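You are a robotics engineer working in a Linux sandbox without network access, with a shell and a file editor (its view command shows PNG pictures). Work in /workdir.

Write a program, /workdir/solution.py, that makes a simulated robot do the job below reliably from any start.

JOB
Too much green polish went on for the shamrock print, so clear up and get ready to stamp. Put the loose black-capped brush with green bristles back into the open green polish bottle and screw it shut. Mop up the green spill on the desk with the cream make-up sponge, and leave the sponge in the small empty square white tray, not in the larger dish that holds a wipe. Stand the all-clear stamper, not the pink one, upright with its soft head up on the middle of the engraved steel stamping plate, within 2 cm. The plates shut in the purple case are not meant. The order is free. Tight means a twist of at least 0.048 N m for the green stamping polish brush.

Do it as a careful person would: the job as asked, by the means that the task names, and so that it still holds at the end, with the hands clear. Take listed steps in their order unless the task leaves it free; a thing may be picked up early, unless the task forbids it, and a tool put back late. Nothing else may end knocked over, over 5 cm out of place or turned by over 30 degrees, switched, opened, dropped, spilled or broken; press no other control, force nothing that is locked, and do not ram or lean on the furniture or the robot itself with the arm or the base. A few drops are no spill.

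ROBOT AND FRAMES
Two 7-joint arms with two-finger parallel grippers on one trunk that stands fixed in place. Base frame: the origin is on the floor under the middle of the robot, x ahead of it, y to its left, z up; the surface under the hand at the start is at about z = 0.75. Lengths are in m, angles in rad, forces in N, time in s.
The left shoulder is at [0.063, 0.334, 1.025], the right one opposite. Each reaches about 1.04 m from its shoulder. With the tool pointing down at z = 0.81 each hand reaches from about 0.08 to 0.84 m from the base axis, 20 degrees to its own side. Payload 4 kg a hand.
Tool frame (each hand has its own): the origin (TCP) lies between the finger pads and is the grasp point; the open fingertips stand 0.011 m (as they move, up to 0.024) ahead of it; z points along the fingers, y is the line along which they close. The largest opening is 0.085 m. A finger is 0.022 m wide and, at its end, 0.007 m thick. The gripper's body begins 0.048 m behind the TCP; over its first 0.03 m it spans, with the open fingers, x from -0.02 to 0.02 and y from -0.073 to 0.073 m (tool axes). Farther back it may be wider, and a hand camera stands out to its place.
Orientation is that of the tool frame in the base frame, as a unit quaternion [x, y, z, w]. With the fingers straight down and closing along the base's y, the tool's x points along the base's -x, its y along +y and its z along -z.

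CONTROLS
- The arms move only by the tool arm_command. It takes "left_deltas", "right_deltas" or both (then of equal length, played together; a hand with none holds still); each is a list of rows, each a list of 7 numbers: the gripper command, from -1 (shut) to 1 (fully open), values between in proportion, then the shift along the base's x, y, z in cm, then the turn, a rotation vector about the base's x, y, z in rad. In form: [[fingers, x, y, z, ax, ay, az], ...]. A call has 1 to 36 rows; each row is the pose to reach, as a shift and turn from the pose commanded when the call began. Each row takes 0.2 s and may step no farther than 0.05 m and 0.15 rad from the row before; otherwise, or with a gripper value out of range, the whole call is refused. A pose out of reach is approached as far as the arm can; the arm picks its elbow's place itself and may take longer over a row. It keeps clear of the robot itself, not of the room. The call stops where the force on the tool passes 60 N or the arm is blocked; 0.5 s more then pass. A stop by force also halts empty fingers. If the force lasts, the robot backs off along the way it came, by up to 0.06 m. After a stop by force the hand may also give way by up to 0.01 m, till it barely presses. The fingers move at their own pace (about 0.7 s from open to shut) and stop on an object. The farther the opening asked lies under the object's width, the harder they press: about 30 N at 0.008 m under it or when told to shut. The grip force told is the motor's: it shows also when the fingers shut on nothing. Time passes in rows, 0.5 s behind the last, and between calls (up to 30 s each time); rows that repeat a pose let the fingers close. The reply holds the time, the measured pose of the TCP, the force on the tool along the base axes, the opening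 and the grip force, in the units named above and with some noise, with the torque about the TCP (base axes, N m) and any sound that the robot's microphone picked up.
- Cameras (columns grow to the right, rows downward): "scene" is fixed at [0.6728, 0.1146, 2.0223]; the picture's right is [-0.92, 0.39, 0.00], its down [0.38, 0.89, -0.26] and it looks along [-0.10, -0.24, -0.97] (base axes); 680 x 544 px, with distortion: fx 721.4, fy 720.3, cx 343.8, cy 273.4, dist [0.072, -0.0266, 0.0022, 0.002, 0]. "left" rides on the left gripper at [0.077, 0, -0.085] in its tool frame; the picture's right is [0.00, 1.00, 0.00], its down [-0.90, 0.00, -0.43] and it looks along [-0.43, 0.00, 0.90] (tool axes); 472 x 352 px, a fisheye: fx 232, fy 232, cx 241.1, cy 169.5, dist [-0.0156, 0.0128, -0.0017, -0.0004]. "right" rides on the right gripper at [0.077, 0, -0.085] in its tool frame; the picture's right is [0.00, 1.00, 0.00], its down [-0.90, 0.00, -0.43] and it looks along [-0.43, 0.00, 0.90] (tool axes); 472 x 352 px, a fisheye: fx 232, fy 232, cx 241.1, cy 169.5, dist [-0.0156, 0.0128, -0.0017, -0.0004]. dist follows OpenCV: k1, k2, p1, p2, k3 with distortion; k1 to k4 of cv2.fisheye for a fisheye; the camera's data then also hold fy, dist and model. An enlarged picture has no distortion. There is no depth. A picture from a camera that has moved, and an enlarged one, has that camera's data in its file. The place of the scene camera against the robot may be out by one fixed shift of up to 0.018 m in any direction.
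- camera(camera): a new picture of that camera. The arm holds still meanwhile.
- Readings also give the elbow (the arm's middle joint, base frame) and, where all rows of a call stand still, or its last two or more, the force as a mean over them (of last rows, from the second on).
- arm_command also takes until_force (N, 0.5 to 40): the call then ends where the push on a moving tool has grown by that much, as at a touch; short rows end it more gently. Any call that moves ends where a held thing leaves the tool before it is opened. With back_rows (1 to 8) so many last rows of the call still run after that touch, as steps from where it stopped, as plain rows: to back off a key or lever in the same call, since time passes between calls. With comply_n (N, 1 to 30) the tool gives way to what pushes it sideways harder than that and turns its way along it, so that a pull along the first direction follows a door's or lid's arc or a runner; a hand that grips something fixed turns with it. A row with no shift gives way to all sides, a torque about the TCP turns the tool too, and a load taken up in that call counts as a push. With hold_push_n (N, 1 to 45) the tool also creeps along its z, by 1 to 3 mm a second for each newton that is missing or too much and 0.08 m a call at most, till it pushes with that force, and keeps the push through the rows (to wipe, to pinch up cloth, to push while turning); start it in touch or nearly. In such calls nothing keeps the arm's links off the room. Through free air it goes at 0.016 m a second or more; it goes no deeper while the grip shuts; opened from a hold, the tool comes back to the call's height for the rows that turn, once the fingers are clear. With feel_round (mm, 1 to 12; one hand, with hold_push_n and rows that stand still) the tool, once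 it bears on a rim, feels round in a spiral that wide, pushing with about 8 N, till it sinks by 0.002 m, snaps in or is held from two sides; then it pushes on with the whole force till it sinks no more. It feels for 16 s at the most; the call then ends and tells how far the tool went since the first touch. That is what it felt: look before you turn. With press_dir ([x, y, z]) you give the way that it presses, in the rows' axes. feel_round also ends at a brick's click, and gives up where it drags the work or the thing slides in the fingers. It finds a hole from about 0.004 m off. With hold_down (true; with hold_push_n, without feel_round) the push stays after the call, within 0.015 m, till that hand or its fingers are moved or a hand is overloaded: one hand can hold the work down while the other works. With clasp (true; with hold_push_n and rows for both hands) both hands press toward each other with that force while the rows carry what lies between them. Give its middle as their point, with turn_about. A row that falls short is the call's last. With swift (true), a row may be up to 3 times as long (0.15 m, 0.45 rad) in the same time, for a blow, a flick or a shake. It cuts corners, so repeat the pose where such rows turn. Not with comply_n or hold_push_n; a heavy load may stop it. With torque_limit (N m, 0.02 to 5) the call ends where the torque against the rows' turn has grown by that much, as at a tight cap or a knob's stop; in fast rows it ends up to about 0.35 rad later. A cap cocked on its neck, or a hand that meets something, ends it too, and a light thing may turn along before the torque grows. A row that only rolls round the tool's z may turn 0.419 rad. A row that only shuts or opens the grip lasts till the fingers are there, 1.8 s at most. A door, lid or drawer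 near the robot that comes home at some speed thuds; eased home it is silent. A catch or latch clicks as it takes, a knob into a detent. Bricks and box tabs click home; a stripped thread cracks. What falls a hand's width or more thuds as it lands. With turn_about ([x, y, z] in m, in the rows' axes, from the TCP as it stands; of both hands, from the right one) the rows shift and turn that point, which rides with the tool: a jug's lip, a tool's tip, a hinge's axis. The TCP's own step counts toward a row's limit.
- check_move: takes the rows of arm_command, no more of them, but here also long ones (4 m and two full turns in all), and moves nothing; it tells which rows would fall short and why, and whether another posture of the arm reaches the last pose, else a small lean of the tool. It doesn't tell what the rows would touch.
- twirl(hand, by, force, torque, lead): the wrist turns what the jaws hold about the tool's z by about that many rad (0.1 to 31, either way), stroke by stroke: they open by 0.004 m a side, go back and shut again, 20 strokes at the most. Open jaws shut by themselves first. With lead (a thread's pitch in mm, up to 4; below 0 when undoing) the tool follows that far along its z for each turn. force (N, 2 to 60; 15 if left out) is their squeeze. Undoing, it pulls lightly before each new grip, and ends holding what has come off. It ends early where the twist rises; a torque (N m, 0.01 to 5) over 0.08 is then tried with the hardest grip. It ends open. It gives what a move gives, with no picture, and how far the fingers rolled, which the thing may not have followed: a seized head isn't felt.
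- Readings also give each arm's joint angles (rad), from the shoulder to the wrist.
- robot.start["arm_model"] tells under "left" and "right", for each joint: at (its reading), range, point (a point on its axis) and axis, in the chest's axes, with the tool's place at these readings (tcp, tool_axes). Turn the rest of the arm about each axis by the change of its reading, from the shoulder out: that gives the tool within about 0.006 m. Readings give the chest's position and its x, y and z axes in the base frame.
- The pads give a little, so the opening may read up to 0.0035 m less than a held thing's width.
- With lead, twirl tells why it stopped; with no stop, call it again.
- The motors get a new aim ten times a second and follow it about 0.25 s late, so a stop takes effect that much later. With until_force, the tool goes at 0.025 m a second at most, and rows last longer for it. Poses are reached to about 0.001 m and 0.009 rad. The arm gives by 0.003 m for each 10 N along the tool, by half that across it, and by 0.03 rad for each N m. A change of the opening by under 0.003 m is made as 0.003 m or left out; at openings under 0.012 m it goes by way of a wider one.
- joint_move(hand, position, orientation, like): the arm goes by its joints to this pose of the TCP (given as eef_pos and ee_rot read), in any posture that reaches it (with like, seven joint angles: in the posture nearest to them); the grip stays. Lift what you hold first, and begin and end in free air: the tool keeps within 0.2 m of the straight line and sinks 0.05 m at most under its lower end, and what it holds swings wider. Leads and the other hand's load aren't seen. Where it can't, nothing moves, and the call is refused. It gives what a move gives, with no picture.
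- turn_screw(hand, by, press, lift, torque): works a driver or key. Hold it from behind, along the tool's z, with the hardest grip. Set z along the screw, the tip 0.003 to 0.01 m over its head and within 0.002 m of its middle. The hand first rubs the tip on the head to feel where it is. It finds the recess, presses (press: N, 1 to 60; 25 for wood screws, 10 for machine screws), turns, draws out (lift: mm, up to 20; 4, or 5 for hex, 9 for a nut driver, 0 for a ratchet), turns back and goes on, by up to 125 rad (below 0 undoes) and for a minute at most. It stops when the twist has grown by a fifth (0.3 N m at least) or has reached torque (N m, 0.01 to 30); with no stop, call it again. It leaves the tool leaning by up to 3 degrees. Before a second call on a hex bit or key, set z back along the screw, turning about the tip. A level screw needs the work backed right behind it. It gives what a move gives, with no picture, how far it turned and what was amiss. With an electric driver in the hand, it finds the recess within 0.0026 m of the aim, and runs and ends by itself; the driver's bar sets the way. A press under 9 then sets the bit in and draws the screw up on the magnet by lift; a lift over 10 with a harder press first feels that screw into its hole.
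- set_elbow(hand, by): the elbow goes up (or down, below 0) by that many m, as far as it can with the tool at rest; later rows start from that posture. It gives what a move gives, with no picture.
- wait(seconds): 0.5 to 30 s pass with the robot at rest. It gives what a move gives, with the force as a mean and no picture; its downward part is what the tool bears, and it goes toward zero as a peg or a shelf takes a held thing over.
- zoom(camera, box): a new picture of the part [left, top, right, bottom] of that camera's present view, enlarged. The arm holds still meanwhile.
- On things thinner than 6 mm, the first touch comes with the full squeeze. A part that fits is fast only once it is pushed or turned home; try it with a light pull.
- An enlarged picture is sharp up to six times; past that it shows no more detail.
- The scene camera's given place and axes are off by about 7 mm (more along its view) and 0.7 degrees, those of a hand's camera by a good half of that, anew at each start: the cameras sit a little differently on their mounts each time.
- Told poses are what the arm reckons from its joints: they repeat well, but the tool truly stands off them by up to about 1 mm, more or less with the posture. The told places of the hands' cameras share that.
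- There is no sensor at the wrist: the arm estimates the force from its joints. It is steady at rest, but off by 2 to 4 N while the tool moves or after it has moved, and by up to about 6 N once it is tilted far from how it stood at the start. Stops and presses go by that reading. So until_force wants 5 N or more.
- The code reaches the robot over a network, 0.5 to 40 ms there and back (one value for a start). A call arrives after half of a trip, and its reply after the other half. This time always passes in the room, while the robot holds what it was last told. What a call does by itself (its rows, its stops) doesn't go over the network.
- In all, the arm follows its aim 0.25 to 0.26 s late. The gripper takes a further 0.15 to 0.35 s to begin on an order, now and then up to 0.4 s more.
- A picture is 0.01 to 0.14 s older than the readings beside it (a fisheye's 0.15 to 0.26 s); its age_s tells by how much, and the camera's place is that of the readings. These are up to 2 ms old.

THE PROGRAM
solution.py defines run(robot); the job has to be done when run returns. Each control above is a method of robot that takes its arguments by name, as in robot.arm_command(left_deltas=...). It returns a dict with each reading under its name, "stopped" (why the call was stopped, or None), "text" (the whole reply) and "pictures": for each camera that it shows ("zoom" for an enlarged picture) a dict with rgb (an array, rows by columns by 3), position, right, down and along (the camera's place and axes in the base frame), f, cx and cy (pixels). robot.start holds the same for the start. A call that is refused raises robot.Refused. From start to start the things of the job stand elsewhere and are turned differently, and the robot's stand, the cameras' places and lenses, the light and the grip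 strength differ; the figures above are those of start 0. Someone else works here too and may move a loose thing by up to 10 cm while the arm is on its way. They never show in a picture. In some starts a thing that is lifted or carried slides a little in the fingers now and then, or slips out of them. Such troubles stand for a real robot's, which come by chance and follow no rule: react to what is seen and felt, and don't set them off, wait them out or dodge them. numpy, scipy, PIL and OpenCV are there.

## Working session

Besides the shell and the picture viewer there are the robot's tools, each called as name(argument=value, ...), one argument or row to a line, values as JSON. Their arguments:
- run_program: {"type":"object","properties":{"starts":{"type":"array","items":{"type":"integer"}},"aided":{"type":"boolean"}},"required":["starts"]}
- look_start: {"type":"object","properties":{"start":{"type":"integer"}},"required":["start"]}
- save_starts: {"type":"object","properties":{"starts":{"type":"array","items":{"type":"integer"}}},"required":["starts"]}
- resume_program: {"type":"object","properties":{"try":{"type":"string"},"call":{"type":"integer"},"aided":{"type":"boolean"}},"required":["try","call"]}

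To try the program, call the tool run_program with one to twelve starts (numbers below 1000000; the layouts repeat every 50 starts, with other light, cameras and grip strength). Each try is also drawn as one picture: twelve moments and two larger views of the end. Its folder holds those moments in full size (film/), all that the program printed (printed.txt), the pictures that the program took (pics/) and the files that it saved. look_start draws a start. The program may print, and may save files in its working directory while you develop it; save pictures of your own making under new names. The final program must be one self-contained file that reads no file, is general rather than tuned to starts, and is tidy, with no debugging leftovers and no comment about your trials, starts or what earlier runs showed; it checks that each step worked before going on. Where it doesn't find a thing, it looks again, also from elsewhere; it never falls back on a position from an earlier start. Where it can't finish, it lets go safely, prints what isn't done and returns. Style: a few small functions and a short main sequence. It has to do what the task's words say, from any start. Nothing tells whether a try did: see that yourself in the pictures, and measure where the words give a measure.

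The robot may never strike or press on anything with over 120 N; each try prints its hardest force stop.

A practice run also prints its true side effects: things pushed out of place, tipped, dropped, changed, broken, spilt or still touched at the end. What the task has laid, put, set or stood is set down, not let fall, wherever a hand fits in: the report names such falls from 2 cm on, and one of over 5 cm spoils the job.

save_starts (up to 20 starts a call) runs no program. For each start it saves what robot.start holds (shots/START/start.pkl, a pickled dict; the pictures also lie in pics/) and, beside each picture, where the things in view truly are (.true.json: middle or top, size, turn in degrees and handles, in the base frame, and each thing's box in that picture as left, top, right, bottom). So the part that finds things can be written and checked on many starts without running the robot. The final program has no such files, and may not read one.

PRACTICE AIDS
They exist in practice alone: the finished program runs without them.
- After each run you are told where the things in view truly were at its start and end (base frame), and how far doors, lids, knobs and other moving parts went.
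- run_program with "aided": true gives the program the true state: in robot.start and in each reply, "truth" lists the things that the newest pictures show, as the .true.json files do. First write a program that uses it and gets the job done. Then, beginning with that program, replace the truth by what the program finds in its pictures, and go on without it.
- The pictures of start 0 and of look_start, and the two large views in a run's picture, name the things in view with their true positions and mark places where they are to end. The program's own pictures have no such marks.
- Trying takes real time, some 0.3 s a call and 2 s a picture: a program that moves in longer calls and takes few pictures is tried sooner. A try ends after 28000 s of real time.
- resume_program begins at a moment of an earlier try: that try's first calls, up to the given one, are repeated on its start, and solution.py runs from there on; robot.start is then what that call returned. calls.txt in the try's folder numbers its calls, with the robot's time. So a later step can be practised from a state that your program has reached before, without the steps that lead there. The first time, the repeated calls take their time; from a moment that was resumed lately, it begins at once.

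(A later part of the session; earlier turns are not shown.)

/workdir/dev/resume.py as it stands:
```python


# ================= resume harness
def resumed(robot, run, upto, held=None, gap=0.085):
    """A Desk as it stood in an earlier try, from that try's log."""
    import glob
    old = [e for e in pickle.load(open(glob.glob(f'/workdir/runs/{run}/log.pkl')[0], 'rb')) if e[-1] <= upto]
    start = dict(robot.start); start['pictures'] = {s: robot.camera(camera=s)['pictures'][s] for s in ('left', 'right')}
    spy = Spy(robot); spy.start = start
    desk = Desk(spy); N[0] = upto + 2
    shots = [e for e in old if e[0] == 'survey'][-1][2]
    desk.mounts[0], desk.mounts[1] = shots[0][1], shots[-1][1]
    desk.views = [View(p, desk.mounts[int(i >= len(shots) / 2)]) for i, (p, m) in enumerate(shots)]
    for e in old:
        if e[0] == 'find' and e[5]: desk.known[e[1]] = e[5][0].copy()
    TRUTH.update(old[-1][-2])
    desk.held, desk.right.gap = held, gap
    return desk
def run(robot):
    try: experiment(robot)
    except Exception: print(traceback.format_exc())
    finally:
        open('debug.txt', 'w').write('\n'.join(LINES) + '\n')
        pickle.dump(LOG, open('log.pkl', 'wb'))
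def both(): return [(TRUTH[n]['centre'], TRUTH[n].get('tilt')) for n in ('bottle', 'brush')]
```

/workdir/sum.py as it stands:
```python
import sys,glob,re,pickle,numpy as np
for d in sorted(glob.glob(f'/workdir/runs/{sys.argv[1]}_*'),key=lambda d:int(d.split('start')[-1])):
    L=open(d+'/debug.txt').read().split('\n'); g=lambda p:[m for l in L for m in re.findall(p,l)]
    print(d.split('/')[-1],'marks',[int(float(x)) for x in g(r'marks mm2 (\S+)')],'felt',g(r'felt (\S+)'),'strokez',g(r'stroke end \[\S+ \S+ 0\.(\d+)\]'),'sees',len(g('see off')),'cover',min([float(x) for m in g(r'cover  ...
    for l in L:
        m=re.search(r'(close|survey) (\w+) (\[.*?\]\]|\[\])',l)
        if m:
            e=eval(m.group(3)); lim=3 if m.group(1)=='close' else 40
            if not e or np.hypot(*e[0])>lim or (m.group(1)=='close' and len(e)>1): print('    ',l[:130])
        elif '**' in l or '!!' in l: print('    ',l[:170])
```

View /workdir/runs/045_start1151/film.png

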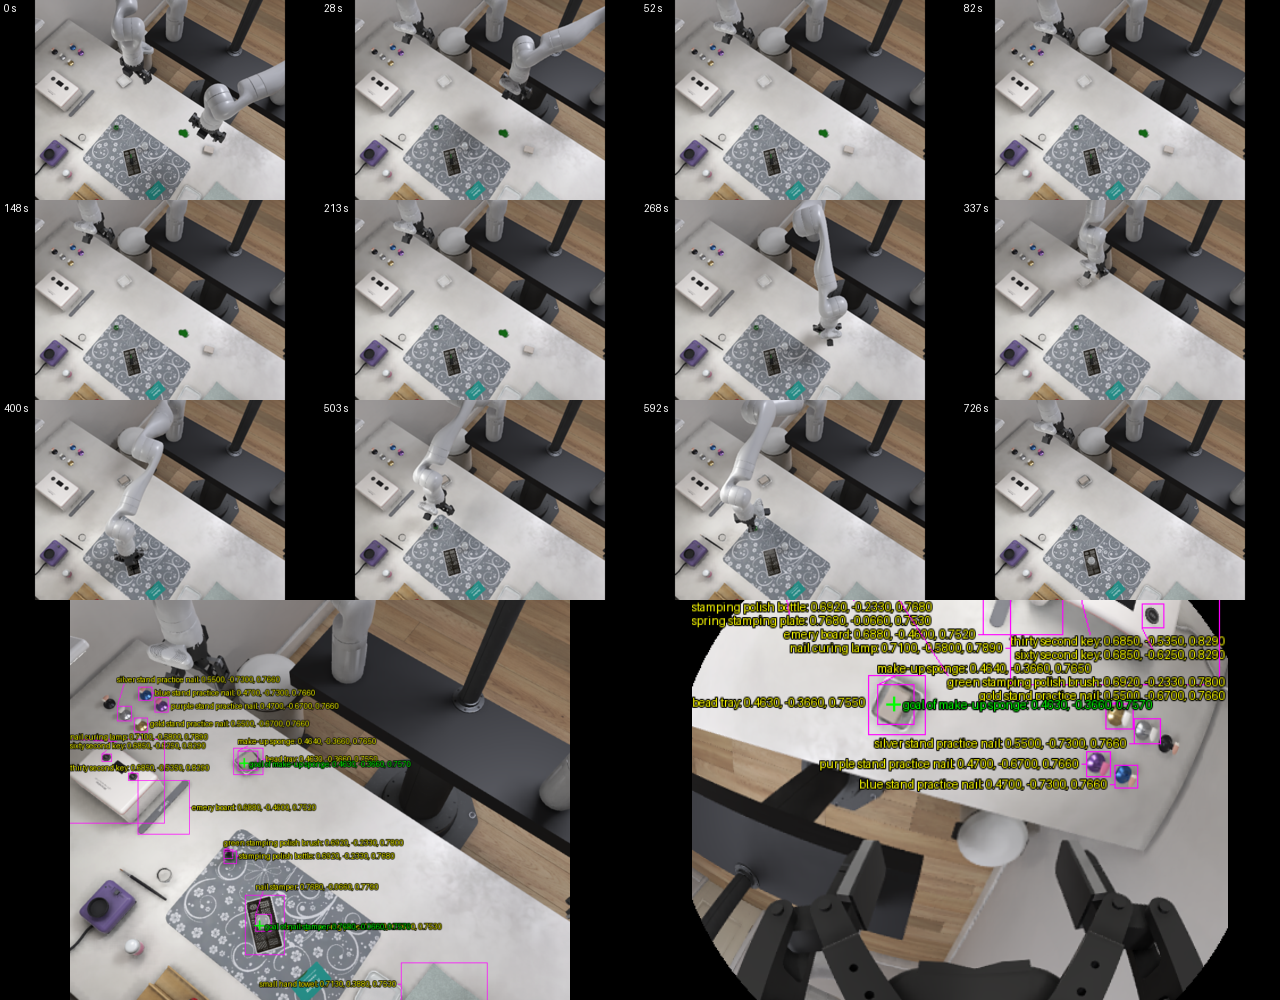

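run_program(
  starts=[11,1577,1689,1716,1822,1934],
  aided=true,
)

```text
start 11: the program ran to its end; ended at 698 s after 347 calls; force stops 0; side effects: none; picture: runs/046_start11/film.png
truly, at the start (base frame, m): stamping polish bottle middle [0.628, 0.004, 0.768], turned 143.0 degrees; make-up sponge middle [0.41, 0.14, 0.761]; bead tray middle [0.329, -0.234, 0.755], turned -65.0 degrees; nail stamper middle [0.778, -0.216, 0.777], turned 159.0 degrees; spring stamping plate middle [0.668, -0.117, 0.753], turned -128.0 degrees; wipe dish middle [0.64, 0.185, 0.754], turned -86.0 degrees; lint-free wipe middle [0.645, 0.182, 0.755], its own corners [[0.609, 0.211, 0.755], [0.619, 0.152, 0.755], [0.68, 0.154, 0.755], [0.67, 0.213, 0.755]], 100% lying open; remover pump lid middle [0.757, 0.19, 0.849], turned to 0.1 degrees (shut 0.0, open 150.0); small hand towel middle [0.613, 0.338, 0.753], its own corners [[0.513, 0.441, 0.753], [0.507, 0.244, 0.753], [0.706, 0.238, 0.753], [0.712, 0.435, 0.753]], 100% lying open; green stamping polish brush middle [0.661, -0.125, 0.762], turned 115.0 degrees; scraper card middle [0.705, 0.048, 0.752], turned -12.0 degrees; flowered table mat middle [0.655, -0.1, 0.751], turned -90.0 degrees; remover pump bottle middle [0.761, 0.19, 0.8], turned -90.0 degrees; small glass cup middle [0.72, -0.375, 0.765], turned -90.0 degrees; thirty second key middle [0.585, -0.585, 0.829], slid to -0.0 (shut 0.0, open 0.002); emery board middle [0.588, -0.51, 0.752], turned 0.0 degrees
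truly, at the end (base frame, m): stamping polish bottle middle [0.636, 0.006, 0.768], turned -81.0 degrees; make-up sponge middle [0.329, -0.233, 0.765]; bead tray middle [0.329, -0.234, 0.755], turned -65.0 degrees; nail stamper middle [0.667, -0.116, 0.779], turned 159.0 degrees; spring stamping plate middle [0.668, -0.117, 0.753], turned -128.0 degrees; thirty second key middle [0.585, -0.585, 0.829], slid to -0.0 (shut 0.0, open 0.002); emery board middle [0.588, -0.51, 0.752], turned 0.0 degrees; sixty second key middle [0.585, -0.675, 0.829], slid to -0.0 (shut 0.0, open 0.002); plate case lid middle [0.65, 0.52, 0.782], turned to -0.0 degrees (shut 0.0, open 110.0); nail curing lamp middle [0.61, -0.63, 0.789], turned -90.0 degrees; love stamping plate middle [0.648, 0.518, 0.758], turned -89.0 degrees; plate case middle [0.648, 0.52, 0.765], turned -90.0 degrees; small hand towel middle [0.613, 0.338, 0.753], its own corners [[0.513, 0.441, 0.753], [0.507, 0.244, 0.753], [0.706, 0.238, 0.753], [0.712, 0.435, 0.753]], 100% lying open; gold stand practice nail middle [0.45, -0.72, 0.766], turned -90.0 degrees; purple stand practice nail middle [0.37, -0.72, 0.766], turned -90.0 degrees; small glass cup middle [0.72, -0.375, 0.765], turned -90.0 degrees
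truly, parts that move: remover pump lid turns from 0 (shut) to 150 (open) degrees: 0.1 at the start, 0.1 to 0.1 on the way, 0.1 at the end; thirty second key slides from 0 (shut) to 2 (open) mm: -0 at the start, -0 to -0 on the way, -0 at the end; plate case lid turns from 0 (shut) to 110 (open) degrees: -0 at the start, -0 to -0 on the way, -0 at the end; sixty second key slides from 0 (shut) to 2 (open) mm: -0 at the start, -0 to -0 on the way, -0 at the end; polish mixer switch slides from 0 (shut) to 9 (open) mm: 0 at the start, 0 to 0 on the way, 0 at the end; polish mixer cup slides from 0 (shut) to 3 (open) mm: -0 at the start, -0 to -0 on the way, -0 at the end

start 1577: the program ran to its end; ended at 700 s after 348 calls; force stops 0; side effects: none; picture: runs/046_start1577/film.png
truly, at the start (base frame, m): stamping polish bottle middle [0.642, -0.145, 0.768], turned -39.0 degrees; make-up sponge middle [0.46, 0.14, 0.761]; bead tray middle [0.324, 0.001, 0.755], turned -42.0 degrees; nail stamper middle [0.615, -0.252, 0.777], turned -86.0 degrees; spring stamping plate middle [0.718, -0.117, 0.753], turned -128.0 degrees; wipe dish middle [0.69, 0.185, 0.754], turned -86.0 degrees; lint-free wipe middle [0.695, 0.182, 0.755], its own corners [[0.659, 0.211, 0.755], [0.669, 0.152, 0.755], [0.73, 0.154, 0.755], [0.72, 0.213, 0.755]], 100% lying open; small hand towel middle [0.663, 0.338, 0.753], its own corners [[0.563, 0.441, 0.753], [0.557, 0.244, 0.753], [0.756, 0.238, 0.753], [0.762, 0.435, 0.753]], 100% lying open; remover pump lid middle [0.807, 0.19, 0.849], turned to 0.1 degrees (shut 0.0, open 150.0); remover pump bottle middle [0.811, 0.19, 0.8], turned -90.0 degrees; scraper card middle [0.755, 0.048, 0.752], turned -12.0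 degrees; green stamping polish brush middle [0.711, -0.125, 0.762], turned 116.0 degrees; flowered table mat middle [0.705, -0.1, 0.751], turned -90.0 degrees; lint roller middle [0.872, 0.23, 0.776], turned -90.0 degrees; emery board middle [0.638, -0.51, 0.752], turned 0.0 degrees; thirty second key middle [0.635, -0.585, 0.829], slid to -0.0 (shut 0.0, open 0.002)
truly, at the end (base frame, m): stamping polish bottle middle [0.648, -0.145, 0.768], turned 85.0 degrees; make-up sponge middle [0.326, 0.0, 0.765]; bead tray middle [0.324, 0.001, 0.755], turned -42.0 degrees; nail stamper middle [0.726, -0.118, 0.779], turned -82.0 degrees; spring stamping plate middle [0.724, -0.117, 0.753], turned -124.0 degrees; thirty second key middle [0.635, -0.585, 0.829], slid to -0.0 (shut 0.0, open 0.002); emery board middle [0.638, -0.51, 0.752], turned 0.0 degrees; sixty second key middle [0.635, -0.675, 0.829], slid to -0.0 (shut 0.0, open 0.002); nail curing lamp middle [0.66, -0.63, 0.789], turned -90.0 degrees; plate case lid middle [0.7, 0.52, 0.782], turned to -0.0 degrees (shut 0.0, open 110.0); purple stand practice nail middle [0.42, -0.72, 0.766], turned -90.0 degrees; love stamping plate middle [0.698, 0.518, 0.758], turned -89.0 degrees; gold stand practice nail middle [0.5, -0.72, 0.766], turned -90.0 degrees; plate case middle [0.698, 0.52, 0.765], turned -90.0 degrees; small hand towel middle [0.663, 0.338, 0.753], its own corners [[0.563, 0.441, 0.753], [0.557, 0.244, 0.753], [0.756, 0.238, 0.753], [0.762, 0.435, 0.753]], 100% lying open; winter stamping plate middle [0.7, 0.52, 0.755], turned -90.0 degrees
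truly, parts that move: remover pump lid turns from 0 (shut) to 150 (open) degrees: 0.1 at the start, 0.1 to 0.1 on the way, 0.1 at the end; thirty second key slides from 0 (shut) to 2 (open) mm: -0 at the start, -0 to -0 on the way, -0 at the end; plate case lid turns from 0 (shut) to 110 (open) degrees: -0 at the start, -0 to -0 on the way, -0 at the end; sixty second key slides from 0 (shut) to 2 (open) mm: -0 at the start, -0 to -0 on the way, -0 at the end; polish mixer switch slides from 0 (shut) to 9 (open) mm: 0 at the start, 0 to 0 on the way, 0 at the end; polish mixer cup slides from 0 (shut) to 3 (open) mm: -0 at the start, -0 to -0 on the way, -0 at the end

start 1689: the program ran to its end; ended at 730 s after 368 calls; force stops 0; side effects: none; picture: runs/046_start1689/film.png
truly, at the start (base frame, m): stamping polish bottle middle [0.777, -0.165, 0.768], turned 173.0 degrees; make-up sponge middle [0.46, 0.14, 0.761]; bead tray middle [0.483, -0.284, 0.755], turned -144.0 degrees; nail stamper middle [0.815, -0.062, 0.777], turned 13.0 degrees; spring stamping plate middle [0.718, -0.117, 0.753], turned -128.0 degrees; wipe dish middle [0.69, 0.185, 0.754], turned -86.0 degrees; lint-free wipe middle [0.695, 0.182, 0.755], its own corners [[0.659, 0.211, 0.755], [0.669, 0.152, 0.755], [0.73, 0.154, 0.755], [0.72, 0.213, 0.755]], 100% lying open; thirty second key middle [0.635, -0.585, 0.829], slid to -0.0 (shut 0.0, open 0.002); emery board middle [0.638, -0.51, 0.752], turned 0.0 degrees; remover pump lid middle [0.807, 0.19, 0.849], turned to 0.1 degrees (shut 0.0, open 150.0); small hand towel middle [0.663, 0.338, 0.753], its own corners [[0.563, 0.441, 0.753], [0.557, 0.244, 0.753], [0.756, 0.238, 0.753], [0.762, 0.435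, 0.753]], 100% lying open
truly, at the end (base frame, m): stamping polish bottle middle [0.78, -0.164, 0.768], turned -49.0 degrees; make-up sponge middle [0.485, -0.284, 0.765]; bead tray middle [0.483, -0.284, 0.755], turned -144.0 degrees; nail stamper middle [0.718, -0.118, 0.779], turned 13.0 degrees; spring stamping plate middle [0.718, -0.117, 0.753], turned -128.0 degrees; thirty second key middle [0.635, -0.585, 0.829], slid to -0.0 (shut 0.0, open 0.002); emery board middle [0.638, -0.51, 0.752], turned 0.0 degrees; sixty second key middle [0.635, -0.675, 0.829], slid to -0.0 (shut 0.0, open 0.002); nail curing lamp middle [0.66, -0.63, 0.789], turned -90.0 degrees; plate case lid middle [0.7, 0.52, 0.782], turned to -0.0 degrees (shut 0.0, open 110.0); purple stand practice nail middle [0.42, -0.72, 0.766], turned -90.0 degrees; love stamping plate middle [0.698, 0.518, 0.758], turned -89.0 degrees; plate case middle [0.698, 0.52, 0.765], turned -90.0 degrees; gold stand practice nail middle [0.5, -0.72, 0.766], turned -90.0 degrees; small hand towel middle [0.663, 0.338, 0.753], its own corners [[0.563, 0.441, 0.753], [0.557, 0.244, 0.753], [0.756, 0.238, 0.753], [0.762, 0.435, 0.753]], 100% lying open; winter stamping plate middle [0.7, 0.52, 0.755], turned -90.0 degrees
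truly, parts that move: thirty second key slides from 0 (shut) to 2 (open) mm: -0 at the start, -0 to -0 on the way, -0 at the end; remover pump lid turns from 0 (shut) to 150 (open) degrees: 0.1 at the start, 0.1 to 0.1 on the way, 0.1 at the end; plate case lid turns from 0 (shut) to 110 (open) degrees: -0 at the start, -0 to -0 on the way, -0 at the end; sixty second key slides from 0 (shut) to 2 (open) mm: -0 at the start, -0 to -0 on the way, -0 at the end; polish mixer switch slides from 0 (shut) to 9 (open) mm: 0 at the start, 0 to 0 on the way, 0 at the end; polish mixer cup slides from 0 (shut) to 3 (open) mm: -0 at the start, -0 to -0 on the way, -0 at the end

start 1716: the program ran to its end; ended at 1048 s after 588 calls; force stops 0; side effects: none; picture: runs/046_start1716/film.png
truly, at the start (base frame, m): stamping polish bottle middle [0.622, -0.06, 0.768], turned 58.0 degrees; make-up sponge middle [0.46, 0.14, 0.761]; bead tray middle [0.481, -0.396, 0.755], turned -70.0 degrees; nail stamper middle [0.669, -0.283, 0.777], turned 91.0 degrees; spring stamping plate middle [0.718, -0.117, 0.753], turned -128.0 degrees; green stamping polish brush middle [0.711, -0.125, 0.762], turned 116.0 degrees; flowered table mat middle [0.705, -0.1, 0.751], turned -90.0 degrees; emery board middle [0.638, -0.51, 0.752], turned 0.0 degrees; thirty second key middle [0.635, -0.585, 0.829], slid to -0.0 (shut 0.0, open 0.002); small glass cup middle [0.77, -0.375, 0.765], turned -90.0 degrees; wipe dish middle [0.69, 0.185, 0.754], turned -86.0 degrees; lint-free wipe middle [0.695, 0.182, 0.755], its own corners [[0.659, 0.211, 0.755], [0.669, 0.152, 0.755], [0.73, 0.154, 0.755], [0.72, 0.213, 0.755]], 100% lying open; remover pump lid middle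 [0.807, 0.19, 0.849], turned to 0.1 degrees (shut 0.0, open 150.0)
truly, at the end (base frame, m): stamping polish bottle middle [0.622, -0.06, 0.768], turned 58.0 degrees; make-up sponge middle [0.481, -0.395, 0.765]; bead tray middle [0.481, -0.396, 0.755], turned -70.0 degrees; nail stamper middle [0.717, -0.117, 0.779], turned 90.0 degrees; spring stamping plate middle [0.718, -0.117, 0.753], turned -128.0 degrees; thirty second key middle [0.635, -0.585, 0.829], slid to -0.0 (shut 0.0, open 0.002); emery board middle [0.638, -0.51, 0.752], turned 0.0 degrees; sixty second key middle [0.635, -0.675, 0.829], slid to -0.0 (shut 0.0, open 0.002); nail curing lamp middle [0.66, -0.63, 0.789], turned -90.0 degrees; plate case lid middle [0.7, 0.52, 0.782], turned to -0.0 degrees (shut 0.0, open 110.0); purple stand practice nail middle [0.42, -0.72, 0.766], turned -90.0 degrees; love stamping plate middle [0.698, 0.518, 0.758], turned -89.0 degrees; plate case middle [0.698, 0.52, 0.765], turned -90.0 degrees; gold stand practice nail middle [0.5, -0.72, 0.766], turned -90.0 degrees; small hand towel middle [0.663, 0.338, 0.753], its own corners [[0.563, 0.441, 0.753], [0.557, 0.244, 0.753], [0.756, 0.238, 0.753], [0.762, 0.435, 0.753]], 100% lying open; blue stand practice nail middle [0.42, -0.78, 0.766], turned -90.0 degrees
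truly, parts that move: thirty second key slides from 0 (shut) to 2 (open) mm: -0 at the start, -0 to -0 on the way, -0 at the end; remover pump lid turns from 0 (shut) to 150 (open) degrees: 0.1 at the start, 0.1 to 0.1 on the way, 0.1 at the end; plate case lid turns from 0 (shut) to 110 (open) degrees: -0 at the start, -0 to -0 on the way, -0 at the end; sixty second key slides from 0 (shut) to 2 (open) mm: -0 at the start, -0 to -0 on the way, -0 at the end; polish mixer switch slides from 0 (shut) to 9 (open) mm: 0 at the start, 0 to 0 on the way, 0 at the end; polish mixer cup slides from 0 (shut) to 3 (open) mm: -0 at the start, -0 to -0 on the way, -0 at the end
[215] close_bottle: the robot refused: it found no way there; nothing moved
[249] close_bottle: the robot refused: it found no way there; nothing moved
[283] close_bottle: the robot refused: it found no way there; nothing moved
[318] close_bottle: the held thing slipped out of the fingers
[465] close_bottle: the robot refused: it found no way there; nothing moved
[495] close_bottle: the robot refused: it found no way there; nothing moved
[529] close_bottle: the robot refused: it found no way there; nothing moved
[563] close_bottle: the robot refused: it found no way there; nothing moved
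[581] Not done: shutting the polish (the robot refused: it found no way there; nothing moved).

start 1822: the program ran to its end; ended at 787 s after 376 calls; force stops 0; side effects: none; picture: runs/046_start1822/film.png
truly, at the start (base frame, m): stamping polish bottle middle [0.788, -0.199, 0.768], turned -24.0 degrees; make-up sponge middle [0.51, 0.14, 0.761]; bead tray middle [0.5, -0.267, 0.755], turned 18.0 degrees; nail stamper middle [0.645, -0.173, 0.777], turned -110.0 degrees; spring stamping plate middle [0.768, -0.117, 0.753], turned -128.0 degrees; emery board middle [0.688, -0.51, 0.752], turned 0.0 degrees; thirty second key middle [0.685, -0.585, 0.829], slid to -0.0 (shut 0.0, open 0.002); wipe dish middle [0.74, 0.185, 0.754], turned -86.0 degrees; lint-free wipe middle [0.745, 0.182, 0.755], its own corners [[0.709, 0.211, 0.755], [0.719, 0.152, 0.755], [0.78, 0.154, 0.755], [0.77, 0.213, 0.755]], 100% lying open; green stamping polish brush middle [0.761, -0.125, 0.762], turned 116.0 degrees; flowered table mat middle [0.755, -0.1, 0.751], turned -90.0 degrees
truly, at the end (base frame, m): stamping polish bottle middle [0.791, -0.203, 0.768], turned 105.0 degrees; make-up sponge middle [0.499, -0.268, 0.765]; bead tray middle [0.5, -0.267, 0.755], turned 18.0 degrees; nail stamper middle [0.768, -0.117, 0.779], turned -110.0 degrees; spring stamping plate middle [0.768, -0.117, 0.753], turned -128.0 degrees; thirty second key middle [0.685, -0.585, 0.829], slid to -0.0 (shut 0.0, open 0.002); emery board middle [0.688, -0.51, 0.752], turned 0.0 degrees; purple stand practice nail middle [0.47, -0.72, 0.766], turned -90.0 degrees; sixty second key middle [0.685, -0.675, 0.829], slid to -0.0 (shut 0.0, open 0.002); gold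 stand practice nail middle [0.55, -0.72, 0.766], turned -90.0 degrees; nail curing lamp middle [0.71, -0.63, 0.789], turned -90.0 degrees; plate case lid middle [0.75, 0.52, 0.782], turned to -0.0 degrees (shut 0.0, open 110.0); small hand towel middle [0.713, 0.338, 0.753], its own corners [[0.613, 0.441, 0.753], [0.607, 0.244, 0.753], [0.806, 0.238, 0.753], [0.812, 0.435, 0.753]], 100% lying open; love stamping plate middle [0.748, 0.518, 0.758], turned -89.0 degrees; plate case middle [0.748, 0.52, 0.765], turned -90.0 degrees; blue stand practice nail middle [0.47, -0.78, 0.766], turned -90.0 degrees
truly, parts that move: thirty second key slides from 0 (shut) to 2 (open) mm: -0 at the start, -0 to -0 on the way, -0 at the end; plate case lid turns from 0 (shut) to 110 (open) degrees: -0 at the start, -0 to -0 on the way, -0 at the end; sixty second key slides from 0 (shut) to 2 (open) mm: -0 at the start, -0 to -0 on the way, -0 at the end; remover pump lid turns from 0 (shut) to 150 (open) degrees: 0.1 at the start, 0.1 to 0.1 on the way, 0.1 at the end; polish mixer switch slides from 0 (shut) to 9 (open) mm: 0 at the start, 0 to 0 on the way, 0 at the end; polish mixer cup slides from 0 (shut) to 3 (open) mm: -0 at the start, -0 to -0 on the way, -0 at the end

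start 1934: the program ran to its end; ended at 691 s after 346 calls; force stops 0; side effects: none; picture: runs/046_start1934/film.png
truly, at the start (base frame, m): stamping polish bottle middle [0.731, -0.183, 0.768], turned 68.0 degrees; make-up sponge middle [0.46, 0.14, 0.761]; bead tray middle [0.437, -0.257, 0.755], turned -153.0 degrees; nail stamper middle [0.798, -0.265, 0.777], turned -161.0 degrees; spring stamping plate middle [0.718, -0.117, 0.753], turned -128.0 degrees; lint-free wipe middle [0.695, 0.182, 0.755], its own corners [[0.659, 0.211, 0.755], [0.669, 0.152, 0.755], [0.73, 0.154, 0.755], [0.72, 0.213, 0.755]], 100% lying open; wipe dish middle [0.69, 0.185, 0.754], turned -86.0 degrees; remover pump lid middle [0.807, 0.19, 0.849], turned to 0.1 degrees (shut 0.0, open 150.0); scraper card middle [0.755, 0.048, 0.752], turned -12.0 degrees; flowered table mat middle [0.705, -0.1, 0.751], turned -90.0 degrees; remover pump bottle middle [0.811, 0.19, 0.8], turned -90.0 degrees; green stamping polish brush middle [0.711, -0.125, 0.762], turned 115.0 degrees; small hand towel middle [0.663, 0.338, 0.753], its own corners [[0.563, 0.441, 0.753], [0.557, 0.244, 0.753], [0.756, 0.238, 0.753], [0.762, 0.435, 0.753]], 100% lying open; lint roller middle [0.872, 0.23, 0.776], turned -90.0 degrees; thirty second key middle [0.635, -0.585, 0.829], slid to -0.0 (shut 0.0, open 0.002); emery board middle [0.638, -0.51, 0.752], turned 0.0 degrees
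truly, at the end (base frame, m): stamping polish bottle middle [0.738, -0.182, 0.768], turned -162.0 degrees; make-up sponge middle [0.438, -0.256, 0.765]; bead tray middle [0.437, -0.257, 0.755], turned -153.0 degrees; nail stamper middle [0.717, -0.118, 0.779], turned -160.0 degrees; spring stamping plate middle [0.718, -0.117, 0.753], turned -128.0 degrees; thirty second key middle [0.635, -0.585, 0.829], slid to -0.0 (shut 0.0, open 0.002); emery board middle [0.638, -0.51, 0.752], turned 0.0 degrees; sixty second key middle [0.635, -0.675, 0.829], slid to -0.0 (shut 0.0, open 0.002); nail curing lamp middle [0.66, -0.63, 0.789], turned -90.0 degrees; plate case lid middle [0.7, 0.52, 0.782], turned to -0.0 degrees (shut 0.0, open 110.0); purple stand practice nail middle [0.42, -0.72, 0.766], turned -90.0 degrees; love stamping plate middle [0.698, 0.518, 0.758], turned -89.0 degrees; plate case middle [0.698, 0.52, 0.765], turned -90.0 degrees; gold stand practice nail middle [0.5, -0.72, 0.766], turned -90.0 degrees; small hand towel middle [0.663, 0.338, 0.753], its own corners [[0.563, 0.441, 0.753], [0.557, 0.244, 0.753], [0.756, 0.238, 0.753], [0.762, 0.435, 0.753]], 100% lying open; winter stamping plate middle [0.7, 0.52, 0.755], turned -90.0 degrees
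truly, parts that move: remover pump lid turns from 0 (shut) to 150 (open) degrees: 0.1 at the start, 0.1 to 0.1 on the way, 0.1 at the end; thirty second key slides from 0 (shut) to 2 (open) mm: -0 at the start, -0 to -0 on the way, -0 at the end; plate case lid turns from 0 (shut) to 110 (open) degrees: -0 at the start, -0 to -0 on the way, -0 at the end; sixty second key slides from 0 (shut) to 2 (open) mm: -0 at the start, -0 to -0 on the way, -0 at the end; polish mixer switch slides from 0 (shut) to 9 (open) mm: 0 at the start, 0 to 0 on the way, 0 at the end; polish mixer cup slides from 0 (shut) to 3 (open) mm: -0 at the start, -0 to -0 on the way, -0 at the end
```

```bash
cd /workdir; python sum.py 046 | cut -c1-200 | awk '/^0/{n=0} n++<8'; grep -n -i "joint_move\|refus\|posture" runs/046_start1716/debug.txt | cut -c1-260 | head -50; sed -n 205,220p runs/046_start1716/calls.txt | cut -c1-300
```

```text
046_start11 marks [1679, 310, 8, 0] felt ['55.5', '53.7', '52.2', '51.8'] strokez ['811', '8102', '8111'] sees 2 cover 0.78 takes sp0 br0 br55 bo0 bo0 bo0 st5 grip ['42.8']
     [92] ** posture [-0.2 -0.1 -0.5  2.3 -0.   0.9  0.1] [0.027, -0.3289, 1.444]
     [104] close sponge []  0.9s
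046_start1577 marks [1670, 167, 12, 0] felt ['55.4', '53.9', '52.0', '52.0'] strokez ['8107', '8098', '8106'] sees 2 cover 0.77 takes sp0 br0 br55 bo0 bo0 bo0 st0 grip ['31.2']
046_start1689 marks [1693, 293, 7, 0] felt ['55.5', '54.0', '52.1', '51.9'] strokez ['8101', '8101', '8088'] sees 2 cover 0.71 takes sp0 br0 br55 bo5 bo0 bo0 bo0 bo5 st20 grip ['29.5']
046_start1716 marks [1705, 96, 23, 0] felt [] strokez [] sees 0 cover 0 takes sp0 br0 br55 br55 br55 br55 st0 br25 br55 br55 br55 br55 grip ['34.5']
     [69] ** TRUTH stamper moved [0.669, -0.283, 0.777] -> [0.624, -0.25, 0.777] tilt 0
     [72] close stamper [[3.9, -2.4]]  0.2s
     [215] !! close_bottle: the robot refused: it found no way there; nothing moved
     [249] !! close_bottle: the robot refused: it found no way there; nothing moved
     [283] !! close_bottle: the robot refused: it found no way there; nothing moved
     [318] ** joint_move stopped (right hand): the held thing left the tool; the commanded pose is now the measured one [] [0.7254, -0.1646, 0.8966]
     [318] !! close_bottle: the held thing slipped out of the fingers
046_start1822 marks [1694, 356, 15, 0] felt ['55.3', '53.6', '52.1', '51.9'] strokez ['811', '811', '8109', '8105', '8111', '8126'] sees 2 cover 0.77 takes sp0 br5 br55 bo5 bo0 bo0 bo0 bo5 st5 grip ['
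     [77] close bottle [[0.8, -1.1], [-37.4, 69.6]]  7.5s
046_start1934 marks [1645, 202, 7, 0] felt ['55.8', '54.1', '52.7', '52.3'] strokez ['8113', '8109', '8114'] sees 2 cover 0.77 takes sp0 br0 br55 bo0 bo0 bo0 st5 grip ['35.6']
1:[3] joint_move [ 0.1  0.2 -0.   1.8  0.   1.2  0.1] [0.42, -0.2702, 1.0206] 16.7
38:[215] !! close_bottle: the robot refused: it found no way there; nothing moved
40:[222] joint_move [ 0.1  0.2 -0.   1.8  0.   1.2  0.1] [0.4203, -0.2705, 1.0205] 440.7
47:[249] !! close_bottle: the robot refused: it found no way there; nothing moved
49:[256] joint_move [ 0.2  0.2 -0.   1.8  0.   1.2  0.1] [0.4202, -0.2697, 1.0203] 500.6
56:[283] !! close_bottle: the robot refused: it found no way there; nothing moved
58:[290] joint_move [ 0.2  0.2 -0.   1.8  0.   1.2  0.1] [0.4201, -0.2693, 1.0202] 559.3
65:[318] ** joint_move stopped (right hand): the held thing left the tool; the commanded pose is now the measured one [] [0.7254, -0.1646, 0.8966]
66:[318] joint_move [-0.3  0.9 -0.7  1.4  0.2  0.6 -2.6] [0.7254, -0.1646, 0.8966] 610.5
68:[323] joint_move [ 0.1  0.2 -0.   1.8  0.   1.2  0.1] [0.42, -0.2697, 1.0201] 623.6
90:[465] !! close_bottle: the robot refused: it found no way there; nothing moved
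92:[472] joint_move [ 0.1  0.2 -0.   1.8  0.   1.2  0.1] [0.4199, -0.2693, 1.0202] 863.1
98:[495] !! close_bottle: the robot refused: it found no way there; nothing moved
100:[502] joint_move [ 0.1  0.2 -0.   1.8 -0.   1.2  0.1] [0.4198, -0.2697, 1.0205] 916.8
107:[529] !! close_bottle: the robot refused: it found no way there; nothing moved
109:[536] joint_move [ 0.2  0.2  0.   1.8 -0.   1.2  0.1] [0.42, -0.2701, 1.0203] 971.7
116:[563] !! close_bottle: the robot refused: it found no way there; nothing moved
118:[570] joint_move [ 0.2  0.2  0.   1.8 -0.   1.2  0.1] [0.4195, -0.2704, 1.0203] 1028.6
121:[581] !! Not done: shutting the polish (the robot refused: it found no way there; nothing moved).
205 406.9 s arm_command
206 408.9 s arm_command
207 409.0 s zoom
208 410.1 s arm_command
209 410.1 s zoom
210 414.5 s arm_command
211 416.0 s arm_command
212 417.1 s arm_command
213 419.8 s arm_command
214 421.4 s arm_command
215 423.5 s arm_command
216 428.4 s arm_command
217 430.2 s arm_command
218 431.5 s arm_command
219 433.0 s arm_command
220 436.6 s arm_command
```

```bash
cd /workdir; cat dev/debug.py; cat exp.sh; grep -h "joint_move\|swing" runs/04[3-6]*/debug.txt | cut -c1-220 | head -70
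```

```text
# ================= development only
import pickle, time, traceback, copy
np.set_printoptions(precision=4, suppress=True, linewidth=200)
LOG = []; TRUTH = {}; N = [0]; LINES = []; DESKS = []; KEY = []
NAMES = {'stamping polish bottle': 'bottle', 'green stamping polish brush': 'brush', 'nail stamper': 'stamper',
         'bead tray': 'tray', 'make-up sponge': 'sponge', 'spring stamping plate': 'plate'}
_print = print
def say(*a): LINES.append(f'[{N[0]}] ' + ' '.join(map(str, a)))
def print(*a): say('!!', *a); _print(f'[{N[0]}]', *a)
def note(reply):
    for t in reply.get('truth') or []:
        n = NAMES.get(t['name']); c = t.get('centre')
        if not n: continue
        if n == 'bottle' and c[0] > 0.86 and 0.773 < c[2] < 0.777 and (n not in TRUTH or np.linalg.norm(np.subtract(TRUTH[n]['centre'], c)) > 0.03): continue
        if n == 'stamper' and t['foot_top_z'][0] < 0.7505 and t['tilt'] < 5 and (n not in TRUTH or np.linalg.norm(np.subtract(TRUTH[n]['centre'], c)) > 0.02) and t['yaw'] == -90: continue
        if n in TRUTH and np.linalg.norm(np.subtract(TRUTH[n]['centre'], c)) > 0.008 and n != DESKS[0].held and not (n == 'brush' and DESKS[0].held == 'bottle'):
            say(f'** TRUTH {n} moved', TRUTH[n]['centre'], '->', c, 'tilt', t.get('tilt'))
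        TRUTH[n] = t
class Spy:
    def __init__(s, r): s.r = r; s.start = r.start; s.Refused = r.Refused
    def __getattr__(s, name):
        def f(**kw):
            reply = getattr(s.r, name)(**kw); N[0] += 1; note(reply)
            if reply.get('stopped') and ('until_force' not in kw or 'grown' not in reply['stopped']) and 'until_force' not in kw or 'heard' in reply['text']:
                say('**', name, reply.get('stopped'), [l for l in reply['text'].split('\n') if 'heard' in l], reply.get('right_eef_pos'))
            if name == 'joint_move' and kw['hand'] == 'right': say('joint_move', np.round(reply['right_joint angles'], 1), reply['right_eef_pos'], reply['clock'])
            if 'right_elbow' in reply and name != 'zoom':
                q = np.array(reply['right_joint angles'])
                if reply['right_elbow'][2] < 1.03 or q[1] < 0.05 or np.abs(q).max() > 2.95: say('** posture', np.round(q, 1), reply['right_elbow'])
            if 'hold_push_n' in kw: say('stroke end', reply['right_eef_pos'], reply['right_wrist_force'], reply['right_grip_force'])
            return reply
        return f
def _wrap():
    g = globals()
    def finder(name, f):
        def h(views, near, half):
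            t = time.process_time(); out = f(views, near, half)
            LOG.append(('survey' if views[0].fisheye else 'find', name, [(v.picture, v.mount.copy()) for v in views], np.array(near), half, copy.deepcopy(out), dict(TRUTH), N[0]))
            T = TRUTH.get(name)
            e = [np.round((o[:2] - T['centre'][:2]) * 1000, 1).tolist() if T else o[:2].round(3).tolist() for o in out[:3]]
            extra = (round(float(out[0][2]) * 1000, 1), TRUTH['brush'].get('foot_top_z'), (TRUTH['brush']['yaw'] - T['yaw']) % 360) if out and name == 'bottle' and T and 'brush' in TRUTH and out[0][2] else ''
            say('survey' if views[0].fisheye else 'close', name, e, extra, f'{time.process_time() - t:.1f}s')
            return out
        return h
    for k in list(FINDERS): FINDERS[k] = finder(k, FINDERS[k])
    see = see_brush_and_bottle; fit0 = fit; last = []
    def fit1(views, *a):
        r = fit0(views, *a); last.append((views, r)); del last[:-2]; return r
    def see1(desk, *a):
        try: m, tip, axis = see(desk, *a)
        finally: LOG.append(('insert', [(v.picture, v.mount.copy()) for v in last[-1][0]], [l[1] for l in last], desk.right.pos, desk.right.rot, dict(TRUTH), N[0]))
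        h = desk.right
        say('see off', np.round((h.pos + h.rot @ tip - m) * 1000, 1), 'axis', h.rot @ axis, 'mouth', m, 'cover', [round(float(l[1][1]), 2) for l in last], TRUTH.get('bottle', {}).get('centre'), TRUTH.get('brush', {}).get('centre'), TRUTH.get('brush', {}).get('tilt'))
        return m, tip, axis
    g['fit'] = fit1; g['see_brush_and_bottle'] = see1
    marks, feel = spill_marks, feel_cap
    def marks1(*a):
        m = marks(*a); say('marks mm2', len(m) / 4); return m
    def feel1(*a):
        m = feel(*a); say('felt', round(m * 1000, 2)); return m
    g['spill_marks'], g['feel_cap'] = marks1, feel1
    take, lower, init, cal, zoom = Desk.take, Hand.lower, Desk.__init__, calibrate, Hand.zoom
    def take1(s, name, pos, rot, *a):
        try: take(s, name, pos, rot, *a)
        finally:
            h, sw = heading_and_swing(rot)
            say('take', name, pos, f'heading {np.degrees(h):.0f} lean {np.degrees(np.linalg.norm(sw)):.0f}', s.right.read('opening'), s.right.read('grip_force'), np.round(s.right.read('joint angles'), 1))
    def lower1(s, pos, *a, **k):
        r = lower(s, pos, *a, **k)
        if r > 0.003 and DESKS[0].right.gap > 0 or DESKS[0].held not in (None, 'sponge'): say(f'lower short by {r * 1000:.1f}', np.round((s.pos - pos)[:2] * 1000, 1), s.read('wrist_force'), np.round(s.read('joint angles'), 1))
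        return r
    def zoom1(s, *a):
        v = zoom(s, *a)
        if DESKS[0].held == 'sponge': LOG.append(('mop', 'sponge', [(v.picture, v.mount.copy())], a[0], a[1], None, dict(TRUTH), N[0]))
        return v
    def init1(s, r): init(s, r); DESKS.append(s)
    def cal1(v, m):
        t = time.process_time(); cal(v, m); say('mounts', np.round(m * 1000, 1).tolist(), f'{time.process_time() - t:.1f}s')
    Desk.take, Hand.lower, Desk.__init__, g['calibrate'], Hand.zoom = take1, lower1, init1, cal1, zoom1
_wrap()
_run = run
def run(robot):
    try: _run(Spy(robot))
    except Exception: print(traceback.format_exc())
    finally:
        open('debug.txt', 'w').write('\n'.join(LINES) + '\n')
        pickle.dump(LOG, open('log.pkl', 'wb'))
#!/bin/sh
cd /workdir; cat src/?_*.py dev/debug.py dev/resume.py - > solution.py; python -m py_compile solution.py
[3] joint_move [ 0.1  0.2 -0.1  1.8  0.   1.2  0.1] [0.4201, -0.2698, 1.0205] 17.2
[206] ** joint_move stopped (right hand): the held thing left the tool; the commanded pose is now the measured one ['heard: thud'] [0.6551, -0.088, 0.8692]
[206] joint_move [ 0.8  0.8  0.3  1.4  0.6  0.7 -1.5] [0.6551, -0.088, 0.8692] 419.6
[210] joint_move [ 0.1  0.2 -0.   1.8  0.   1.2  0.1] [0.4199, -0.2692, 1.0204] 427.4
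[309] joint_move [ 0.2  0.6 -0.2  1.8 -0.4  0.3 -2.4] [0.6258, -0.0752, 0.91] 584.8
[325] joint_move [ 0.1  0.2 -0.1  1.8  0.   1.2  0.1] [0.4196, -0.2697, 1.0198] 621.0
[3] joint_move [ 0.1  0.2 -0.   1.8  0.   1.2  0.1] [0.4196, -0.2701, 1.0199] 17.1
[206] joint_move [ 0.2  0.6 -0.2  1.7 -0.4  0.3 -2.5] [0.6429, -0.0558, 0.9103] 423.5
[221] joint_move [ 0.1  0.2 -0.1  1.8  0.   1.2  0.1] [0.4203, -0.27, 1.0199] 459.1
[3] joint_move [ 0.2  0.2  0.   1.8 -0.   1.2  0.1] [0.4197, -0.2703, 1.02] 17.9
[219] joint_move [ 0.3  0.5 -0.1  1.8 -0.5  0.2 -2.4] [0.5974, -0.0511, 0.9104] 437.4
[238] joint_move [ 0.1  0.2 -0.1  1.8  0.   1.2  0.1] [0.4201, -0.2704, 1.0197] 479.1
[3] joint_move [ 0.1  0.2 -0.   1.8  0.   1.2  0.1] [0.4194, -0.2697, 1.02] 16.9
[173] joint_move [ 0.1  0.2 -0.1  1.8  0.   1.2  0.1] [0.4201, -0.27, 1.02] 354.6
[251] joint_move [ 0.1  0.2 -0.   1.8  0.   1.2  0.1] [0.4199, -0.2698, 1.0206] 474.2
[329] joint_move [ 0.1  0.2 -0.   1.8  0.   1.2  0.1] [0.4199, -0.2697, 1.0198] 591.5
[443] joint_move [-0.1  0.7 -0.5  1.6 -0.1  0.3 -2.5] [0.679, -0.1485, 0.9103] 778.8
[461] joint_move [ 0.1  0.2 -0.   1.8  0.   1.2  0.1] [0.4197, -0.2705, 1.0199] 831.1
[638] joint_move [ 0.1  0.2 -0.   1.8  0.   1.2  0.1] [0.4196, -0.2696, 1.0202] 1132.3
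[716] joint_move [ 0.1  0.2 -0.   1.8  0.   1.2  0.1] [0.4199, -0.2694, 1.0201] 1246.1
[798] joint_move [ 0.1  0.2 -0.   1.8  0.   1.2  0.1] [0.4198, -0.2696, 1.02] 1360.9
[3] joint_move [ 0.1  0.2 -0.1  1.8  0.   1.2  0.1] [0.4204, -0.2699, 1.0202] 17.3
[199] joint_move [ 0.2  0.7 -0.2  1.6 -0.3  0.4 -2.5] [0.682, -0.0677, 0.9101] 406.3
[215] joint_move [ 0.1  0.2 -0.   1.8  0.   1.2  0.1] [0.4205, -0.2697, 1.0201] 444.7
[3] joint_move [ 0.1  0.2 -0.   1.8  0.   1.2  0.1] [0.4201, -0.27, 1.0199] 16.7
[215] joint_move [-0.2  0.7 -0.4  1.6 -0.1  0.4 -2.5] [0.6987, -0.1602, 0.9097] 433.6
[230] joint_move [ 0.1  0.2 -0.   1.8  0.   1.2  0.1] [0.4199, -0.27, 1.0204] 468.3
[3] joint_move [ 0.2  0.2  0.   1.8 -0.   1.2  0.1] [0.42, -0.27, 1.0197] 17.8
[269] joint_move [ 0.   0.6 -0.3  1.7 -0.3  0.3 -2.5] [0.6461, -0.1016, 0.9101] 498.2
[287] joint_move [ 0.1  0.2 -0.   1.8  0.   1.2  0.1] [0.4199, -0.2698, 1.0198] 554.1
[3] joint_move [ 0.1  0.2 -0.1  1.8  0.   1.2  0.1] [0.4199, -0.2699, 1.0195] 16.7
[201] joint_move [ 0.5  0.6 -0.   1.8 -0.4  0.2 -2.6] [0.5976, -0.0009, 0.9099] 412.8
[219] joint_move [ 0.1  0.2 -0.   1.8  0.   1.2  0.1] [0.42, -0.2693, 1.02] 468.8
[338] joint_move [ 0.1  0.2 -0.1  1.8  0.   1.2  0.1] [0.4196, -0.2702, 1.0204] 666.0
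[3] joint_move [ 0.1  0.2 -0.   1.8  0.   1.2  0.1] [0.4197, -0.2697, 1.0199] 16.9
[222] joint_move [-0.1  0.7 -0.4  1.6 -0.1  0.3 -2.5] [0.6785, -0.1497, 0.9102] 438.8
[240] joint_move [ 0.1  0.2 -0.1  1.8  0.   1.2  0.1] [0.4201, -0.2702, 1.0196] 493.8
[3] joint_move [ 0.1  0.2 -0.   1.8  0.   1.2  0.1] [0.4197, -0.27, 1.02] 16.5
[211] joint_move [-0.2  0.7 -0.5  1.6 -0.1  0.4 -2.4] [0.6844, -0.1711, 0.9104] 433.2
[226] joint_move [ 0.1  0.2 -0.   1.8  0.   1.2  0.1] [0.4199, -0.27, 1.02] 471.8
[3] joint_move [ 0.1  0.2 -0.1  1.8  0.   1.2  0.1] [0.4201, -0.2702, 1.0197] 16.4
[207] joint_move [ 0.2  0.6 -0.2  1.7 -0.3  0.3 -2.5] [0.6427, -0.0527, 0.9103] 432.5
[224] joint_move [ 0.1  0.2 -0.1  1.8  0.   1.2  0.1] [0.4198, -0.27, 1.0205] 470.8
[3] joint_move [ 0.1  0.2 -0.   1.8  0.   1.2  0.1] [0.42, -0.27, 1.0197] 17.0
[207] joint_move [ 0.2  0.6 -0.1  1.7 -0.4  0.3 -2.4] [0.6494, -0.0535, 0.9102] 428.3
[222] joint_move [ 0.1  0.2 -0.   1.8  0.   1.2  0.1] [0.4197, -0.2703, 1.0202] 464.8
[3] joint_move [ 0.1  0.2 -0.   1.8  0.   1.2  0.1] [0.42, -0.2702, 1.0206] 16.7
[222] joint_move [ 0.1  0.2 -0.   1.8  0.   1.2  0.1] [0.4203, -0.2705, 1.0205] 440.7
[256] joint_move [ 0.2  0.2 -0.   1.8  0.   1.2  0.1] [0.4202, -0.2697, 1.0203] 500.6
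[290] joint_move [ 0.2  0.2 -0.   1.8  0.   1.2  0.1] [0.4201, -0.2693, 1.0202] 559.3
[318] ** joint_move stopped (right hand): the held thing left the tool; the commanded pose is now the measured one [] [0.7254, -0.1646, 0.8966]
[318] joint_move [-0.3  0.9 -0.7  1.4  0.2  0.6 -2.6] [0.7254, -0.1646, 0.8966] 610.5
[323] joint_move [ 0.1  0.2 -0.   1.8  0.   1.2  0.1] [0.42, -0.2697, 1.0201] 623.6
[472] joint_move [ 0.1  0.2 -0.   1.8  0.   1.2  0.1] [0.4199, -0.2693, 1.0202] 863.1
[502] joint_move [ 0.1  0.2 -0.   1.8 -0.   1.2  0.1] [0.4198, -0.2697, 1.0205] 916.8
[536] joint_move [ 0.2  0.2  0.   1.8 -0.   1.2  0.1] [0.42, -0.2701, 1.0203] 971.7
[570] joint_move [ 0.2  0.2  0.   1.8 -0.   1.2  0.1] [0.4195, -0.2704, 1.0203] 1028.6
[3] joint_move [ 0.2  0.2 -0.   1.8 -0.   1.2  0.1] [0.4198, -0.2697, 1.02] 16.6
[211] joint_move [ 0.2  0.7 -0.2  1.6 -0.2  0.3 -2.5] [0.6811, -0.0666, 0.9099] 438.6
[230] joint_move [ 0.1  0.2 -0.   1.8  0.   1.2  0.1] [0.42, -0.2703, 1.0205] 527.4
[3] joint_move [ 0.1  0.2 -0.   1.8  0.   1.2  0.1] [0.4198, -0.2697, 1.0198] 16.9
[207] joint_move [ 0.2  0.6 -0.2  1.7 -0.3  0.3 -2.5] [0.6425, -0.0544, 0.9099] 427.4
[224] joint_move [ 0.1  0.2 -0.1  1.8  0.   1.2  0.1] [0.4201, -0.2703, 1.0198] 465.3
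```

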